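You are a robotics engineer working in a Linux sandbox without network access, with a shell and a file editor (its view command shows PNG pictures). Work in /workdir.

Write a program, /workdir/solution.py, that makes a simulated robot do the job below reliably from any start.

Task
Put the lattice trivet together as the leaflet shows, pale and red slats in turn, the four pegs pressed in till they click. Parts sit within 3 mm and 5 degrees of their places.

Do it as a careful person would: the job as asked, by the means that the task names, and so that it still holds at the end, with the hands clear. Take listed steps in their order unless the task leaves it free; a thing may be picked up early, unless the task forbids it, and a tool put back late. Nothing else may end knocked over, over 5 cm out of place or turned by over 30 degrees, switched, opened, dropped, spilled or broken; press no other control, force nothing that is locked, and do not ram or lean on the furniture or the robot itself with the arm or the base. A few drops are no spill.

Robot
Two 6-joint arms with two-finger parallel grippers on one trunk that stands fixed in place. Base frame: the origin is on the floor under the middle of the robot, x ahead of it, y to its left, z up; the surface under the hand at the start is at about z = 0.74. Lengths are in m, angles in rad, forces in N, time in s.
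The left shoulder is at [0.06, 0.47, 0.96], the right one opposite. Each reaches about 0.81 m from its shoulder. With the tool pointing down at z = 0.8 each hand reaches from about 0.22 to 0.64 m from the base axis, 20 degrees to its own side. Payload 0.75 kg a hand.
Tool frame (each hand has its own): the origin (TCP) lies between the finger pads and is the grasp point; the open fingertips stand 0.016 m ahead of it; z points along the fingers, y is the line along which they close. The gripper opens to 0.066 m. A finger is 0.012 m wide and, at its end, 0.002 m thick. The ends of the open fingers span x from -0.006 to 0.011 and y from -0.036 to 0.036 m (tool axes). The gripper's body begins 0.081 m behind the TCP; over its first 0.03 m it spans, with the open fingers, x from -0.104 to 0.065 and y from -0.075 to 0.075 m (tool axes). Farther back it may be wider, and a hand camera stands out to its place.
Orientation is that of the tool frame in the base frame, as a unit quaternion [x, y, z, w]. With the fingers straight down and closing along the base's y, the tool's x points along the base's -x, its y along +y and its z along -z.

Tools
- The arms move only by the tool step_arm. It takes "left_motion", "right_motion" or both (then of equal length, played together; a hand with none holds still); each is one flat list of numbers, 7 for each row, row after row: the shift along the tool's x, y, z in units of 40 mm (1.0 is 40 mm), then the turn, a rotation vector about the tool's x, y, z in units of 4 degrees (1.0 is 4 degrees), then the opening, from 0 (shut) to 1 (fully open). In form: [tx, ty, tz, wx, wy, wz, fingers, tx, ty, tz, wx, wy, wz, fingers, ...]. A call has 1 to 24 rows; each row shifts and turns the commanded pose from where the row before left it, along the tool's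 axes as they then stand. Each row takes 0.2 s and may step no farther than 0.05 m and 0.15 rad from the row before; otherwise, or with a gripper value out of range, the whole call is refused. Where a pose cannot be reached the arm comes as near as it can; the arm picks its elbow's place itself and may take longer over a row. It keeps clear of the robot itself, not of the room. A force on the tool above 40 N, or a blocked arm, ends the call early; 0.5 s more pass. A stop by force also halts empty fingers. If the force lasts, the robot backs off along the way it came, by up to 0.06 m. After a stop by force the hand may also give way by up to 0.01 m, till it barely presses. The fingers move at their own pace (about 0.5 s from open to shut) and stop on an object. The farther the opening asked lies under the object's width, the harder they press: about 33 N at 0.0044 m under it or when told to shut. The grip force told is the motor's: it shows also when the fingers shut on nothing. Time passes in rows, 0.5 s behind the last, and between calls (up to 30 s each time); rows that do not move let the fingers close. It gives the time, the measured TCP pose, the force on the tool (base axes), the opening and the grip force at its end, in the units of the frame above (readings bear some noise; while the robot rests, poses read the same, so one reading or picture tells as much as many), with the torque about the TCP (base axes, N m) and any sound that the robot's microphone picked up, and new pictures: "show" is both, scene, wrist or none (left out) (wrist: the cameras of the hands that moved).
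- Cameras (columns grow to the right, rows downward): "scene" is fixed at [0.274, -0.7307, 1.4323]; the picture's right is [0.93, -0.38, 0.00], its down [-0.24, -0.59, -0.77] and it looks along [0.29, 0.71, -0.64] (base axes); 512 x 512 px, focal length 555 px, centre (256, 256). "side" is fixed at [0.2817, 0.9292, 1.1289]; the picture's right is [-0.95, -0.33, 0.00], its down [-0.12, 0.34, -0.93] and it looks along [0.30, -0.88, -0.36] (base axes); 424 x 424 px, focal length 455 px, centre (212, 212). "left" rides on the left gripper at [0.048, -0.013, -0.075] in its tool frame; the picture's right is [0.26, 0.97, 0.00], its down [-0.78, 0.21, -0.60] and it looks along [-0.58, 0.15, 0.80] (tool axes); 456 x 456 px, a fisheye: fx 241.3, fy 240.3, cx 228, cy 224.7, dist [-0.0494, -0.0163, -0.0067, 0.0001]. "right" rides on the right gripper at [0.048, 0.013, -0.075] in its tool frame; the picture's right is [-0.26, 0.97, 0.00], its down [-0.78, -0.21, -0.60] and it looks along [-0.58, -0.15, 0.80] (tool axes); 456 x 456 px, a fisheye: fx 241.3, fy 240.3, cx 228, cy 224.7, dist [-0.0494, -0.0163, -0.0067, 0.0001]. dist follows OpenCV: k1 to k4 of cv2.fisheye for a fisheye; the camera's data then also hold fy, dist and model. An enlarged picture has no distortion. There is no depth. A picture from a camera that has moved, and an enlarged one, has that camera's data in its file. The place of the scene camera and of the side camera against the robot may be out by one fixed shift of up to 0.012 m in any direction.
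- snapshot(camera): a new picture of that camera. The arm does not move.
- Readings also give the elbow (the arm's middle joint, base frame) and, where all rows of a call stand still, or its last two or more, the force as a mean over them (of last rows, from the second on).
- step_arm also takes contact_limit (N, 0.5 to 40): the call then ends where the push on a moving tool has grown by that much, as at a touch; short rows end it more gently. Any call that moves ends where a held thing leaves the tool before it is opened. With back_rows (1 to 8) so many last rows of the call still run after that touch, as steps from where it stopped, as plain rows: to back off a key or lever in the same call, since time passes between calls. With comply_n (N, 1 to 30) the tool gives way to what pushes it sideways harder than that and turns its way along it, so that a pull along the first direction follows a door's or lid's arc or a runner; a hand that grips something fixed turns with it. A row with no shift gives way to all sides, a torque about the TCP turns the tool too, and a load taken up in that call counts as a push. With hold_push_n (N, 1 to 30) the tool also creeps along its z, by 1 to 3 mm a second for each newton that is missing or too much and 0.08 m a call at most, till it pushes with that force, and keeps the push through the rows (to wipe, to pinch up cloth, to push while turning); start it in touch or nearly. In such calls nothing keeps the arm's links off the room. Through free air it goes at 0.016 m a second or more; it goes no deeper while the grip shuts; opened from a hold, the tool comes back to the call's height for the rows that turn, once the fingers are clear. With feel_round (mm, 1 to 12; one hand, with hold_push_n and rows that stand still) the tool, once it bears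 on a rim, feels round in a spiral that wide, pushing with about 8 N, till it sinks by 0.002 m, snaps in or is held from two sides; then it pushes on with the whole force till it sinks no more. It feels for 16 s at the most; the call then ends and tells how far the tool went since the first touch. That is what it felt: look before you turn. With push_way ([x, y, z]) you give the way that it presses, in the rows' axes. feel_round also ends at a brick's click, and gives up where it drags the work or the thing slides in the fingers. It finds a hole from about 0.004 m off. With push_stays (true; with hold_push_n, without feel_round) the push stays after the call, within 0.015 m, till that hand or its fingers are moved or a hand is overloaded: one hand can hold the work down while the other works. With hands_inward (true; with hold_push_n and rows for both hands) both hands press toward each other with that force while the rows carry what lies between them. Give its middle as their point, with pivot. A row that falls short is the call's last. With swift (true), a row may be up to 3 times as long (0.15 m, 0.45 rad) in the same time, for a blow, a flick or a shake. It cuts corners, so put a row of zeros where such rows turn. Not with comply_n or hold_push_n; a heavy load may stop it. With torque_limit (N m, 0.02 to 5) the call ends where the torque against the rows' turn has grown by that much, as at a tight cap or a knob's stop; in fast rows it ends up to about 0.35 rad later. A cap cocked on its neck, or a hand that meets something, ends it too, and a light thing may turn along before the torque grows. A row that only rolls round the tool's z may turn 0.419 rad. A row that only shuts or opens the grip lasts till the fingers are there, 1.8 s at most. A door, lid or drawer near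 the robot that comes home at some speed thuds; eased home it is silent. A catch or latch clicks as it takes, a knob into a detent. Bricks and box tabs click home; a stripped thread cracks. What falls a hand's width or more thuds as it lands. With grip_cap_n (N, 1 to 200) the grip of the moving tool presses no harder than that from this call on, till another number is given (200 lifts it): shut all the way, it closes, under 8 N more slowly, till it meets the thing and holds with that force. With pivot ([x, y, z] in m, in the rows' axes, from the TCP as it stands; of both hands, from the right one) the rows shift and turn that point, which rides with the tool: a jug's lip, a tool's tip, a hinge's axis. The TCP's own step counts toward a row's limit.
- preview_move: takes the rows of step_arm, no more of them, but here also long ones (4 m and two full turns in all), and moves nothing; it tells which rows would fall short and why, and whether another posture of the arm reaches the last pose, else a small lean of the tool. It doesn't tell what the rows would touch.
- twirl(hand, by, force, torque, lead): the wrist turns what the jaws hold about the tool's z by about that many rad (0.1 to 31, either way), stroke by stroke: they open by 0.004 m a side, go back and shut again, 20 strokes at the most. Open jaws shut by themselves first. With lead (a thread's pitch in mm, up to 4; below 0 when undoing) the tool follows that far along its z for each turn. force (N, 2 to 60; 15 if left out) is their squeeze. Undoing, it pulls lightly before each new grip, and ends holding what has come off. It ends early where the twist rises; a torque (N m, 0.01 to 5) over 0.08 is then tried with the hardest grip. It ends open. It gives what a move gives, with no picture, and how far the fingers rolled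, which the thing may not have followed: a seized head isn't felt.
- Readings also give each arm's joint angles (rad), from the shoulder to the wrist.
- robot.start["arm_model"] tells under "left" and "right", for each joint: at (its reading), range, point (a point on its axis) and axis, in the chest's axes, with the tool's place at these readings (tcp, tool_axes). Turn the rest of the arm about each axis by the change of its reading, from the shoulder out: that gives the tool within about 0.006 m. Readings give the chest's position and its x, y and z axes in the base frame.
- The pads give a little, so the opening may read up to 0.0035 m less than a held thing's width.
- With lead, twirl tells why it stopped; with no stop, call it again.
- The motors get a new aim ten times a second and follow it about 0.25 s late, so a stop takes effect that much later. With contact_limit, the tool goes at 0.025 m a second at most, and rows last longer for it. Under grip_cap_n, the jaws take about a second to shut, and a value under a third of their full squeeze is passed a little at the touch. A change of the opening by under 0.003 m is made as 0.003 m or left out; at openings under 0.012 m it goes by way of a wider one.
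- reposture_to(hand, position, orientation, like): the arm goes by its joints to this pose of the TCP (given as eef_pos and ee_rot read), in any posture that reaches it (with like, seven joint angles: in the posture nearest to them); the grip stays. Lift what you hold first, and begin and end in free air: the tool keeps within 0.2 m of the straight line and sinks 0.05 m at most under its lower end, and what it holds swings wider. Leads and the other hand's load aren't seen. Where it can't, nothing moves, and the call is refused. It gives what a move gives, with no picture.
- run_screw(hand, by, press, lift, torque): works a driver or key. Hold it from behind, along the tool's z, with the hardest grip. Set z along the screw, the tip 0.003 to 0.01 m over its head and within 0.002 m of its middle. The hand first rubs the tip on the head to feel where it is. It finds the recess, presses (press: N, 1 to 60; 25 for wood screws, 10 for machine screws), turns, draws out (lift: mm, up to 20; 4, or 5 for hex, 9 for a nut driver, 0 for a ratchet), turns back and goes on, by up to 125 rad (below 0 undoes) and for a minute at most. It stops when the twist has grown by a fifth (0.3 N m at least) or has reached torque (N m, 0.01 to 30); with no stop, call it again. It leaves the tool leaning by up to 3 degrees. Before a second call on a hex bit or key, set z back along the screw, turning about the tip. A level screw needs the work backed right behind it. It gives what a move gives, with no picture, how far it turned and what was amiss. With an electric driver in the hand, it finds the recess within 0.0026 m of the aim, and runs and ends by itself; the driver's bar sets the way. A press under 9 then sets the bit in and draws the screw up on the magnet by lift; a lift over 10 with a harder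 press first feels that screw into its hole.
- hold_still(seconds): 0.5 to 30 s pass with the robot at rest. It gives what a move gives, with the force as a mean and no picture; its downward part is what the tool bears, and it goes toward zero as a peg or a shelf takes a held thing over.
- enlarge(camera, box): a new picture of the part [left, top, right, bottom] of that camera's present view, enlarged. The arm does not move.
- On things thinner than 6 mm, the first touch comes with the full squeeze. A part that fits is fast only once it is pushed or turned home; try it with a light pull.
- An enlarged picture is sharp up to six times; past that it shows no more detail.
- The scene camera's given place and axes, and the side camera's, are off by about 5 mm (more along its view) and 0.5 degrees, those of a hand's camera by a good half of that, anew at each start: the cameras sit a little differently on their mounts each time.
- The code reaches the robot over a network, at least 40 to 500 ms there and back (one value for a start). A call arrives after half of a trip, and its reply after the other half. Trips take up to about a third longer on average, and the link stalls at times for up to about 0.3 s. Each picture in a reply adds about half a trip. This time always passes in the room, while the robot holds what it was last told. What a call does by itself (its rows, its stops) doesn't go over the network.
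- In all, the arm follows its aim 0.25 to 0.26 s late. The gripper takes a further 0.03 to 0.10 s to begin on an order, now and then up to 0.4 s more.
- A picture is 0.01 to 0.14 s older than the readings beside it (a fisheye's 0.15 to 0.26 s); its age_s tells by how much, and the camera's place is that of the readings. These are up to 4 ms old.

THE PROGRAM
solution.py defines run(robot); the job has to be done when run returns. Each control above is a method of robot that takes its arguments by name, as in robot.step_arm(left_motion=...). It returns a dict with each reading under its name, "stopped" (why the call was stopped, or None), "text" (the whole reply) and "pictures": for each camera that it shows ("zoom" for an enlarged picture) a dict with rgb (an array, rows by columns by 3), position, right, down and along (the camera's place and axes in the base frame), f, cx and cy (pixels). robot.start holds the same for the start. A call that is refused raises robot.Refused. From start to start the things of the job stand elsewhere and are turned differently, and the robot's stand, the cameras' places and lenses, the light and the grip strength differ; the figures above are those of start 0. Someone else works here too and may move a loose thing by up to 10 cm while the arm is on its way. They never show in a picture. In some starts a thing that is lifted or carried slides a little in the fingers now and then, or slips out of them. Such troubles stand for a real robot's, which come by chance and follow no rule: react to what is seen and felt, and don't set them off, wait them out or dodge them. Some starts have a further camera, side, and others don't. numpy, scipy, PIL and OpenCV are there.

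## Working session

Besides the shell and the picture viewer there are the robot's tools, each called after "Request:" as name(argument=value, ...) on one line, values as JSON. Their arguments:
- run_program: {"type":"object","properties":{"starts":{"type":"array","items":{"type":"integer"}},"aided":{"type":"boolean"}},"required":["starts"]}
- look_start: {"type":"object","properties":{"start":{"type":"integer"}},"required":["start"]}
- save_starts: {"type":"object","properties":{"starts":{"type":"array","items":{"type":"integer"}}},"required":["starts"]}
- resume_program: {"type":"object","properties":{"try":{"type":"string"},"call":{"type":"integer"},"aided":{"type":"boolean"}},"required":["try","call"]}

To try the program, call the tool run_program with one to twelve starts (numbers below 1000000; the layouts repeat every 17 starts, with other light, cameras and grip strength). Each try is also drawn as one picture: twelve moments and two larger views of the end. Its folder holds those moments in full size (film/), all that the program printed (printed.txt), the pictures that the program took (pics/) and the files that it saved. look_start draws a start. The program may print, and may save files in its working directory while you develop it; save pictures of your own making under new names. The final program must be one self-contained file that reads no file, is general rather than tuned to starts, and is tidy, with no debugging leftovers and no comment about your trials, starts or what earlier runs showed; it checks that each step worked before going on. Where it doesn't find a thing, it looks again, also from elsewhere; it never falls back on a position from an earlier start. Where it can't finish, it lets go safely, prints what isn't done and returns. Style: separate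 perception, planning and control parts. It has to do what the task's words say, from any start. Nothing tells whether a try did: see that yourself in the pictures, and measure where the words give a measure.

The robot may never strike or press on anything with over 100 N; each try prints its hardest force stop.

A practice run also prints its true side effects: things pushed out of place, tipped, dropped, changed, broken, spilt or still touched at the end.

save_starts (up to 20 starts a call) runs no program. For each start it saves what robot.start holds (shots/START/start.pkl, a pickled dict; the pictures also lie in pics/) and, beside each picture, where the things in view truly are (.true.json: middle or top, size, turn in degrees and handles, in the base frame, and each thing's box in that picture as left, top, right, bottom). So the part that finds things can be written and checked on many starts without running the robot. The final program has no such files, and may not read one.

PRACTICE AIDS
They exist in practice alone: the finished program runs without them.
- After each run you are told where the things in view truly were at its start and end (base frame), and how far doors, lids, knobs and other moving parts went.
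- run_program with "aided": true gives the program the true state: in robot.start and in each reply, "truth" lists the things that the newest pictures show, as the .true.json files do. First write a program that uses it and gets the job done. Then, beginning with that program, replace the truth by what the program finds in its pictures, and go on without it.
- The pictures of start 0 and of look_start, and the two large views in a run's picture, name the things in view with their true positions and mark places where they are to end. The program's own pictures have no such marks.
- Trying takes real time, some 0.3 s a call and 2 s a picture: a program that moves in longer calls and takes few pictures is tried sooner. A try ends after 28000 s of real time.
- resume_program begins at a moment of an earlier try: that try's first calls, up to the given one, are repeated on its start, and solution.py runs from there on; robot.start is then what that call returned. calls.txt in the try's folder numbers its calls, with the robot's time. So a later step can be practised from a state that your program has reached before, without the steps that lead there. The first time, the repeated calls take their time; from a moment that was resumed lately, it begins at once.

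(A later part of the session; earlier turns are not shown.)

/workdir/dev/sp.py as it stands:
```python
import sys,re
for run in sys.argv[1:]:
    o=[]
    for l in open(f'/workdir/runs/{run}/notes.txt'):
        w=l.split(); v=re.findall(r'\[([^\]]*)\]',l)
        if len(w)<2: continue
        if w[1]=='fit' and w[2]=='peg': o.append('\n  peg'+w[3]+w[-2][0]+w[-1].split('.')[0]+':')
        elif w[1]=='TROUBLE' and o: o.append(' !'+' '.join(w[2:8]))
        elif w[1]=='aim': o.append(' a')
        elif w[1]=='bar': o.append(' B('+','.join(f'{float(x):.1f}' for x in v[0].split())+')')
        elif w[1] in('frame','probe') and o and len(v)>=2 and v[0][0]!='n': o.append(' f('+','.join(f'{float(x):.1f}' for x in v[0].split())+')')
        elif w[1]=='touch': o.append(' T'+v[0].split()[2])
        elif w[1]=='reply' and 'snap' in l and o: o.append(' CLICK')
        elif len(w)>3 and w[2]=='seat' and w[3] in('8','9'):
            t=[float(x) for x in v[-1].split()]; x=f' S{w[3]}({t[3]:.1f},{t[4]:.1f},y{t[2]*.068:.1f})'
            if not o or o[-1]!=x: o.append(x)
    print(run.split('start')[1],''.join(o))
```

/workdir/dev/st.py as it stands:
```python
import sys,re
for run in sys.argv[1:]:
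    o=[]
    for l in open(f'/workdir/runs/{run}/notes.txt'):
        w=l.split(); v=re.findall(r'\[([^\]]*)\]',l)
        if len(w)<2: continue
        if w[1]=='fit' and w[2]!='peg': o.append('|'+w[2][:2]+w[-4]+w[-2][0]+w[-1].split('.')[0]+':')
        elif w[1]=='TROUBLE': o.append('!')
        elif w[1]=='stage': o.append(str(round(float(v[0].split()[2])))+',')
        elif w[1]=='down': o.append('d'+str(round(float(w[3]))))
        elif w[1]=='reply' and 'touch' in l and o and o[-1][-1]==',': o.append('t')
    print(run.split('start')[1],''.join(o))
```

```bash
cd /workdir; R=$(ls runs | grep '^039'); python3 dev/st.py $R; python3 dev/sp.py $R; for r in $R; do echo "== $r"; cut -c1-90 runs/$r/printed.txt | head -20; done
```

```text
1 |ru2l1:3,2,2,d1|ru1l8:0,0,t5,|ru1l7:0,2,t5,|ru1l7:4,1,3,d4|ru0l11:-2,-3,t6,|ru0l11:1,-1,t3,d5|pa3r1:-1,-1,0,d0|pa4r1:1,1,3,d3|pa5r14:1,2,4,d5|re6r0:0,5,|re6r0:1,5,|re6r1:2,6,|re6r2:-1,0,t2,d2|re7r4:0,4,t7,|re7r4:1,1,0,d1|en8r24:2,1,d1|en9r23:!|en9r17:-4,t-1,d1!
10 |ru2l1:2,1,1,d0|ru1l5:4,0,t3,d5!|ru0l12:1,1,t4,d3|pa3r0:0,0,1,d2|pa4r2:0,1,1,d1|pa5r8:-1,-2,1,d1|re6r2:1,3,t2,d1|re7r4:2,5,|re7r4:3,3,t6,|re7r2:1,1,2,d3|en8l0:0,1,d0|en9r29:-1,0,d0!!!!!!
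11 |ru2l1:3,3,2,d2|ru1l5:2,0,t4,d8|ru1l5:3,-1,1,d1|ru0l11:5,|ru0l10:4,2,t3,d5|pa5r1:1,3,t5,|pa5r2:4,4,6,|pa5r2:1,6,|pa5r2:4,6,|pa5r2:2,3,t5,!|pa5r1:1,2,t2,d3|pa4r0:4,0,t0,d0|pa3l2:-1,2,2,d2|re6r0:6,|re6r0:-1,5,|re7r0:0,1,3,d3|re6r1:0,-2,t0,d0|en8l4:-1,1,d1|en9r29:0,0,d0!!
13 |ru2l5:-1,-4,t2,d1|ru1l6:0,-2,t2,d1|ru0l12:1,2,7,|ru0l12:3,0,t2,d2|pa5r1:2,-1,1,d2|pa4r1:1,-3,-1,d0|pa3r6:5,|pa3r8:4,0,t0,d5|re7r2:3,-2,t1,d1|re6r4:5,|re6r3:5,|re6r4:6,|re6r4:2,2,t3,d3|en8r17:0,1,d2!!!
14 !|ru2l8:1,-2,1,d1|ru1l6:1,0,t5,|ru1l9:2,1,t6,|ru1l11:3,4,t14,|ru1l13:1,0,t8,|ru1l15:7,!|ru1l6:4,2,t8,|ru1l8:2,2,t10,|ru1l10:5,|ru1l11:5,|ru1l14:2,1,t10,!|ru1l11:4,0,1,d1|ru0r11:2,0,2,d2|pa4r1:1,-2,t0,d0|pa5r1:0,3,t6,|pa5r1:2,4,t6,|pa5r1:-1,1,t2,d3|pa3r2:4,6,|pa3r5:0,2,t1,d0|re7r0:1,3,t5,|re6r2:1,3,t1,d2!|re7r4:2,-1,1,d1!|en8l5:0,0,d0|en9r5:2,1,d1!!!!
2 |ru2l1:0,-1,t0,d1|ru1l6:2,1,t4,|ru1l6:6,|ru1l7:5,|ru1l5:3,0,t6,|ru1l4:6,!|ru1l1:2,2,t3,d5|ru0l5:2,1,4,d7|pa3r1:2,5,|pa3r2:-1,2,t6,|pa3r2:0,2,t1,d3|pa4r3:2,2,t3,d4|pa5r11:1,4,t9,|pa5r10:0,3,t5,|pa5r10:1,3,3,d3|re6r2:7,|re6r2:3,4,5,|re6r1:1,2,2,d3|re7r12:0,2,1,d1|en8l11:0,1,d1|en9r35:1,t1,d1!!!
3 |ru2l0:2,0,2,d1|ru1l5:1,0,t5,|ru1l5:5,|ru1l5:4,2,t5,|ru1l6:5,|ru1l7:4,0,t8,!|ru1l1:0,0,1,d1|ru0l12:2,0,t3,d6|pa4r0:2,3,4,d5|pa3r0:1,1,t0,d0!|pa5r10:0,1,t2,d2|re7r31:2,0,0,d1|re6l0:0,0,0,d1|en8r17:-1,0,d0|en9r29:1,0,d0!!!!!!!
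4 |ru2l0:0,2,t4,d8|ru2l2:1,-1,t3,d6|ru1l1:1,0,1,d1|ru0l11:1,-1,t8,|ru0l12:4,0,t4,d2|pa5r0:-1,4,1,d-1|pa4r0:0,0,t0,d1|pa3r12:2,2,4,d8|pa3r10:-3,3,t4,d6|re6r2:-3,3,t5,|re7r2:-2,1,0,d-1!|re6r5:-1,4,t6,|re6r5:-1,5,|re6r5:-2,0,1,d3|en8l0:1,1,d1!|en9r4:-1,-1,d1!!!!
5 |ru2l7:2,2,t7,|ru2l7:2,1,t7,|ru2l10:4,1,t8,|ru2l10:4,1,t8,|ru2l12:4,6,!|ru2l6:1,2,1,d1|ru1l6:2,2,t10,|ru1l6:3,0,t2,d4|ru0l11:2,3,t3,d4|pa4r1:4,4,1,d2|pa5r6:2,4,5,|pa5r6:2,5,|pa5r6:1,5,|pa5r6:3,2,t4,d5|pa3r6:5,|pa3r4:4,3,t3,d6|re7r5:2,0,t0,d3|re6r5:5,|re6r5:7,|re6r5:0,1,3,d3|en8l0:0,1,d2!|en9r29:-1,0,d2!!!!
6 |ru2l0:2,1,1,d1|ru1l7:2,-1,1,d1!|ru0r11:1,0,1,d2|pa3r0:0,0,t0,d1|pa4r1:5,|pa4r1:1,2,t4,d5|pa5r14:3,3,3,d2|re6r0:0,-1,0,d0|re7r14:4,4,6,|re7r14:2,2,5,|re7r7:2,3,t5,|re7r3:-1,3,t5,|re7r2:0,-1,t0,d0|en8l0:0,1,d1|en9r40:0,-1,d-1!
8 |ru2l1:2,2,t12,|ru2l1:2,-1,-1,d2|ru1l1:-1,1,t4,d10|ru1l1:1,2,3,d8|ru1l2:2,0,t5,|ru1l3:2,-1,t1,d4|ru0l7:1,0,1,d3|pa3r0:-1,2,4,d4|pa4r4:0,5,|pa4r5:-3,-3,-2,d-3|pa5r24:0,1,t3,d4|re6r0:1,4,t5,|re6r0:0,3,t5,|re6r2:0,1,2,d3|re7r25:-1,1,t2,d2|en9l0:1,2,d2|en8r41:-1,0,d0!!!!
9 |ru0l5:1,1,1,d0|ru1l5:2,-1,2,d4|ru2l5:1,-2,0,d0|pa5r1:2,0,2,d2|pa4r3:6,|pa4r4:3,0,t0,d0|pa3r16:0,3,t5,|pa3r14:4,2,t4,d13|pa3r9:3,2,4,d9|pa3r9:1,1,0,d3|re7r5:2,0,1,d1|re6r23:0,3,5,|re6r23:0,0,1,d1|en8l5:1,1,d1!!!
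1  S8(0.6,-0.1,y-0.0) !the end bar has left the S9(0.7,0.8,y0.5)
  peg11l59: a B(-1.0,0.5,-5.0) f(-0.2,0.1,3.6) f(-0.2,0.2,2.9) T11.3 CLICK S8(0.8,-0.3,y0.1)
  peg13l60: a a B(-1.3,1.0,-8.5) f(0.6,0.1,3.4) f(0.1,-0.4,2.9) T13.8 CLICK S9(-0.0,0.2,y0.1)
  peg10r6: a B(0.1,-0.8,-3.6) f(0.6,-0.0,2.0) T10.4 CLICK
  peg12r168: !the peg does not go into
  peg12l46: a a B(-1.3,1.4,-9.5) f(-0.4,0.6,2.0) T11.5 CLICK
10  S8(-3.0,-2.3,y0.0) S9(0.2,-0.7,y0.1)
  peg11l58: a a B(1.1,-0.6,-6.3) f(-0.0,-0.6,1.1) T12.1 CLICK S8(-0.0,-1.1,y1.7)
  peg10r6: a a B(-0.4,0.2,-5.9) f(0.6,0.1,3.2) f(0.6,0.1,1.8) T12.4 CLICK
  peg13r42: a B(-1.3,-0.6,-7.1) f(1.7,2.7,7.7) f(1.9,2.6,6.1) f(1.3,2.2,4.8) a a B(-0.3,-0.8,-6.0) f(1.3,0.3,6.9) f(2.1,1.6,6.5) f(2.6,2.4,6.0) a a B(0.0,-0.2,-6.1) f(0.2,-0.5,7.1) f(0.7,0.3,4.6) f(0.3,-0.3,4.3)
  peg12r38: a B(1.3,0.3,-5.2) f(1.5,-0.1,5.4) f(1.3,-0.5,4.7) f(1.3,-0.3,2.8) T11.8 CLICK S9(0.3,-0.7,y0.3) !the peg can't be gripped where !the peg can't be gripped where
  peg13l59: a B(1.0,-0.2,-5.7) f(1.2,-2.5,6.9) f(1.8,-3.5,6.5) f(1.2,-3.1,6.0) a B(1.0,0.1,-5.2) f(1.3,-1.8,6.4) f(1.9,-4.0,5.9) f(1.9,-4.0,5.6) a a B(-0.2,0.2,-6.0) f(1.4,-2.2,6.8) f(0.9,-2.2,6.4) f(0.4,-1.3,6.2)
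  peg13l78: !the peg does not go into
  peg13l48: a B(1.4,-1.9,-1.4) a B(0.1,-0.2,-4.3) f(1.7,-0.5,7.2) f(2.0,-0.5,6.5) f(2.9,-1.0,5.0) a a B(-0.1,-0.8,-5.5) f(2.7,-0.9,6.2) f(1.7,-0.3,4.3) f(2.2,-0.5,4.0)
  peg13l50: !the left arm was stopped on !the fingers missed their hold
  peg13r42: !the frame has been moved
  peg13l6: a a B(0.1,0.0,-5.1) f(1.5,0.2,2.3) T14. CLICK
11  S8(-1.7,0.1,y0.3) S9(-1.9,-0.2,y-0.2)
  peg11l26: a a a a B(-1.5,0.5,-7.0) f(0.1,-0.7,2.9) T11.6 CLICK S8(0.4,0.3,y0.4)
  peg13l46: a B(0.1,-0.5,-4.0) f(1.0,-1.0,7.0) f(2.1,-1.5,6.9) f(2.0,-1.3,6.8) a a a B(-0.5,0.4,-7.5) f(-0.5,-1.6,2.4) T12.4 CLICK S9(-1.5,-0.6,y-0.2) !no way to hand the peg
  peg10l57: a B(0.7,-1.4,-1.3) a a B(0.3,0.6,-3.0) f(-0.2,1.3,3.5) f(-0.5,0.9,2.7) T10.9 CLICK
  peg12l56: a B(-0.3,1.1,-6.8) f(1.0,-1.2,7.0) f(2.1,-1.9,7.4) f(2.6,-1.7,7.4) a a B(0.7,-1.8,-0.8) a B(0.6,-0.6,-5.8) f(1.6,-2.6,7.7) f(1.5,-2.0,8.2) f(2.1,-3.1,7.0)
  peg12l64: !the peg does not go into
  peg12l55: a B(1.7,-1.9,-0.1) a a B(0.2,-0.1,-5.0) f(0.8,-1.7,7.2) f(1.5,-2.2,6.6) f(2.5,-2.6,7.2) a B(-1.5,-0.7,-6.7) f(-0.2,-2.7,7.1) f(0.3,-2.9,7.1) f(-0.2,-2.4,4.6)
  peg12l57: a B(0.2,0.6,-7.2) f(0.7,-2.2,6.9) f(0.9,-1.9,3.1) f(0.7,-1.9,2.7)
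13  S8(1.2,1.0,y-0.1) !no end bar can be made !no end bar can be made !no end bar can be made
14  S8(-0.7,-0.5,y-0.0) S9(0.1,-0.7,y0.2)
  peg11l58: a a B(-0.2,0.1,-5.2) f(-0.1,-0.2,2.0) T11.1 CLICK S8(-0.3,0.2,y0.8)
  peg10l40: a B(0.5,-0.1,-4.1) f(-0.1,0.1,3.1) f(-0.2,-0.4,2.2) T11.4 CLICK
  peg12r25: a B(-1.2,-0.8,-5.5) f(-0.1,0.0,-0.9) T7.8 T8.2 !the peg does not click in !the peg is not where it !the fingers missed their hold !no way to hand the peg
2  S8(-1.1,-1.9,y1.0) S9(-0.1,-1.6,y0.2)
  peg11l61: a a B(0.2,-0.9,-5.5) f(0.3,-0.3,1.8) T11.3 CLICK S8(0.3,-2.3,y2.0) S8(0.4,-2.1,y1.7) !the peg has left the left
  peg10r18: a B(2.5,3.6,-0.1) a B(-1.8,-0.0,-5.5) f(-1.2,-1.0,2.0) T11.6 CLICK
  peg12r28: a B(-0.6,1.6,-2.6) a B(-1.8,-1.9,-6.9) f(1.9,-0.1,7.1) f(2.8,-0.6,7.2) f(3.9,-0.3,7.5) a B(0.8,1.6,-3.3) f(2.5,0.6,7.2) f(3.2,1.3,7.2) f(3.7,1.5,7.0)
  peg12r41: a a B(0.2,0.5,-4.7) f(2.1,1.8,7.7) f(2.8,2.8,7.1) f(2.3,2.5,7.2) a a B(1.9,1.3,-0.5) a a B(-0.4,-0.1,-5.5) f(1.3,0.5,7.8) f(1.3,0.8,7.4) f(1.5,0.6,6.9) !the peg does not go into
  peg12r43: a a B(-2.4,-1.6,-9.8) f(-0.4,-0.7,3.5) f(1.4,0.3,1.9) T12.2 CLICK S9(0.6,-0.2,y-0.8) !the fingers missed their hold
  peg13l3: a B(-1.1,0.8,-7.9) f(0.0,-0.5,3.6) f(-0.4,-0.9,2.4) T14.6 CLICK
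3  S8(-0.8,-1.6,y0.2) S9(1.8,-0.5,y0.0) !no way to hand the peg
  peg11l49: a
  peg11l31: !the peg does not go into
  peg11l59: a B(1.0,-0.4,-4.8) f(1.3,-1.0,2.5) T11.3 CLICK S8(0.9,-0.6,y0.4)
  peg12r6: a B(0.3,0.1,-5.0) f(1.7,1.8,5.2) f(1.5,1.5,5.5) f(1.3,1.6,5.0) a a B(0.2,-0.7,-6.7) f(1.0,1.3,3.9) f(1.3,1.3,2.8) T14.2 CLICK S9(0.1,-0.4,y-0.4)
  peg10l2: a B(1.4,-3.0,-0.0) a B(0.9,-2.2,-1.7) a B(0.5,-0.2,-6.1) f(1.3,-0.3,3.0) f(2.3,-1.6,2.0) T11. CLICK !no peg can be made out !the peg is not where it !the peg is not where it !the fingers missed their hold !the peg is not where it
4  S8(0.3,-1.1,y0.5) !the end bar is not where S9(0.1,0.5,y0.1)
  peg11l59: a B(0.1,0.6,-5.8) f(0.7,-0.1,1.2) T11.3 CLICK S8(-0.2,-0.6,y0.9)
  peg10l58: a a B(-0.8,0.5,-5.1) f(-0.6,-0.1,2.4) T11.4 CLICK
  peg12l62: a B(0.4,1.3,-5.3) f(0.0,-0.2,5.5) f(0.7,0.1,5.0) f(0.9,0.1,3.4) a a B(0.5,-0.1,-4.0) f(1.1,-1.5,4.5) f(0.6,-0.9,3.9) f(1.3,-1.3,3.1) a a B(-0.3,1.0,-6.4) f(0.3,-0.2,4.7) f(0.7,-0.2,2.3) T12.3 CLICK S9(-0.5,-0.0,y0.4) !the peg is not where it
  peg13l56: a a B(-0.9,1.2,-6.4) f(-0.1,-0.3,5.8) f(-0.1,-1.7,4.2) f(-0.1,-1.7,3.8) a a B(-1.2,-0.5,-6.1) f(-0.1,-2.9,6.9) f(-0.5,-2.5,6.6) f(-0.6,-3.0,6.5) a a B(-0.4,1.2,-6.2) f(1.6,0.1,11.5) f(1.9,-1.3,11.9) f(2.7,-1.9,12.0)
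  peg13l76: !the peg does not go into
  peg13l44: a a B(0.8,-0.6,-6.7) f(0.7,-1.7,5.3) f(1.7,-3.8,5.1) f(1.4,-2.5,5.5) a a B(-0.3,-0.5,-2.7) a a B(-0.9,0.9,-10.3) f(-0.5,-0.8,5.1) f(0.3,-2.4,5.3) f(0.4,-3.0,5.2)
  peg13l45: a a a B(-0.8,-0.1,-6.7) f(0.4,-2.4,5.3) f(1.0,-3.6,5.9) f(-0.3,-2.3,5.6) a a a B(0.7,-1.9,3.0) a a B(1.3,-2.8,3.2) !the peg does not go into
  peg13l58: a a a
  peg13l58: a a B(3.1,-1.8,-0.3) a !the peg does not go into
5  S8(-0.8,0.3,y-0.3) !no end bar can be made S9(-4.0,0.6,y-0.2) S9(-3.9,0.6,y-0.2) !the peg is not where it
  peg13l56: a B(-0.4,-0.4,-6.0) f(0.2,-1.4,5.1) f(0.5,-2.1,2.9) T13. CLICK S9(-1.3,-0.1,y0.0) !the fingers missed their hold !the fingers missed their hold !the fingers missed their hold
6  S8(-0.7,-0.8,y0.4) S9(-0.3,-0.1,y0.3)
  peg11l61: a B(0.7,-0.2,-5.9) f(1.2,-0.1,1.7) T10.5 CLICK S8(-0.3,-1.0,y1.3)
  peg12r6: a B(0.2,-0.9,-4.2) f(-0.5,0.6,4.8) f(0.7,1.1,4.2) f(1.0,1.7,3.8) a a B(3.2,2.3,0.1) a a B(1.3,0.7,-1.6)
  peg12r12: a a B(-0.6,-0.1,-5.0) f(0.6,1.6,6.7) f(0.1,1.1,3.7) f(0.3,1.2,2.9) T12.4 CLICK S9(1.5,-0.5,y-0.3) !no way to hand the peg
  peg10l54: a a B(0.6,-0.4,-5.4) f(1.8,0.0,3.2) f(1.6,-0.1,1.9) T10.9 CLICK
  peg13l17: a B(1.4,0.3,-7.4) f(3.1,-0.8,5.3) f(2.0,-0.7,1.9) T12.6 CLICK
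8  S9(0.2,0.1,y0.8) S8(1.1,-0.5,y-0.4)
  peg12l49: a B(-0.8,-0.0,-5.1) f(-0.2,0.6,2.4) T10.3 CLICK S9(1.1,0.4,y0.4) !the fingers missed their hold
  peg13l54: a a B(-1.4,2.6,-6.5) f(0.0,0.0,3.0) T11.6 CLICK
  peg10l36: a a B(0.9,-1.5,3.0) a a B(0.6,-0.3,1.3) a a B(1.2,-3.0,3.2)
  peg10l35: a a B(2.6,-1.2,2.9) a a a a B(2.3,-2.9,3.2) a a a a B(1.1,-2.0,3.7) !the peg does not go into
  peg10l37: a a B(-0.6,0.3,-7.3) f(0.5,-2.9,4.7) f(1.4,-2.1,4.8) f(2.0,-1.6,4.8) a a B(-0.7,0.8,-7.9) f(-0.2,-2.2,4.7) f(1.8,-2.6,6.5) f(1.6,-3.3,5.9) a B(1.7,-2.9,2.4)
  peg10l43: a a a B(-0.8,-0.0,-5.5) f(1.6,-1.0,5.1) f(3.5,-1.3,5.2) f(1.7,-2.7,5.1) a B(1.3,-1.3,2.7) a a B(0.5,0.2,-4.9) f(-0.1,-1.4,5.2) f(1.4,-2.0,5.1) f(2.3,-0.3,5.4) !the peg does not go into
  peg10l48:
  peg10l48: a a !the peg does not go into
9  S8(-0.8,-1.8,y0.4) !no end bar can be made !no end bar can be made !no end bar can be made
== 039_start1
Trying again: the end bar has left the right hand.
Trying again: the peg does not go into its place.
The trivet is put together.
clock 1975 calls 976 cpu 161
== 039_start10
Trying again: the runner is not where it was.
Trying again: the peg can't be gripped where it lies.
Trying again: the peg can't be gripped where it lies.
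Trying again: the peg does not go into its place.
Trying again: the left arm was stopped on its way: stopped in row 5 (left hand): the arm w
Trying again: the fingers missed their hold.
Trying again: the frame has been moved.
The trivet is put together.
clock 2255 calls 1157 cpu 194
== 039_start11
Trying again: the pale slat does not go into its place.
Trying again: no way to hand the peg over.
Trying again: the peg does not go into its place.
ABORT clock
clock 2435 calls 1027 cpu 170
== 039_start13
Trying again: no end bar can be made out.
Trying again: no end bar can be made out.
Trying again: no end bar can be made out.
ABORT troubles
clock 1230 calls 649 cpu 125
== 039_start14
Trying again: the runner has left the left hand.
Trying again: the runner does not go into its place.
Trying again: the runner does not go into its place.
Trying again: the red slat has left the right hand.
Trying again: the end bar is not where it was.
Trying again: the peg does not click in.
Trying again: the peg is not where it was.
Trying again: the fingers missed their hold.
Trying again: no way to hand the peg over.
ABORT troubles
clock 2198 calls 980 cpu 179
== 039_start2
Trying again: the runner does not go into its place.
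Trying again: the peg has left the left hand.
Trying again: the peg does not go into its place.
Trying again: the fingers missed their hold.
The trivet is put together.
clock 2235 calls 1036 cpu 168
== 039_start3
Trying again: the runner does not go into its place.
Trying again: the pale slat is not where it was.
Trying again: no way to hand the peg over.
Trying again: the peg does not go into its place.
Trying again: no peg can be made out.
Trying again: the peg is not where it was.
Trying again: the peg is not where it was.
Trying again: the fingers missed their hold.
Trying again: the peg is not where it was.
ABORT troubles
clock 2238 calls 1057 cpu 184
== 039_start4
Trying again: the red slat lies the other way up.
Trying again: the end bar is not where it was.
Trying again: the peg is not where it was.
Trying again: the peg does not go into its place.
Trying again: the peg does not go into its place.
Trying again: the peg does not go into its place.
ABORT troubles
clock 2455 calls 1172 cpu 178
== 039_start5
Trying again: the runner does not go into its place.
Trying again: no end bar can be made out.
Trying again: the peg is not where it was.
Trying again: the fingers missed their hold.
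Trying again: the fingers missed their hold.
Trying again: the fingers missed their hold.
ABORT troubles
clock 1615 calls 832 cpu 158
== 039_start6
Trying again: the runner is not where it was.
Trying again: no way to hand the peg over.
The trivet is put together.
clock 2062 calls 857 cpu 162
== 039_start8
Trying again: the fingers missed their hold.
Trying again: the peg does not go into its place.
Trying again: the peg does not go into its place.
Trying again: the peg does not go into its place.
ABORT troubles
clock 2204 calls 1001 cpu 153
== 039_start9
Trying again: no end bar can be made out.
Trying again: no end bar can be made out.
Trying again: no end bar can be made out.
ABORT troubles
clock 1426 calls 664 cpu 124
```

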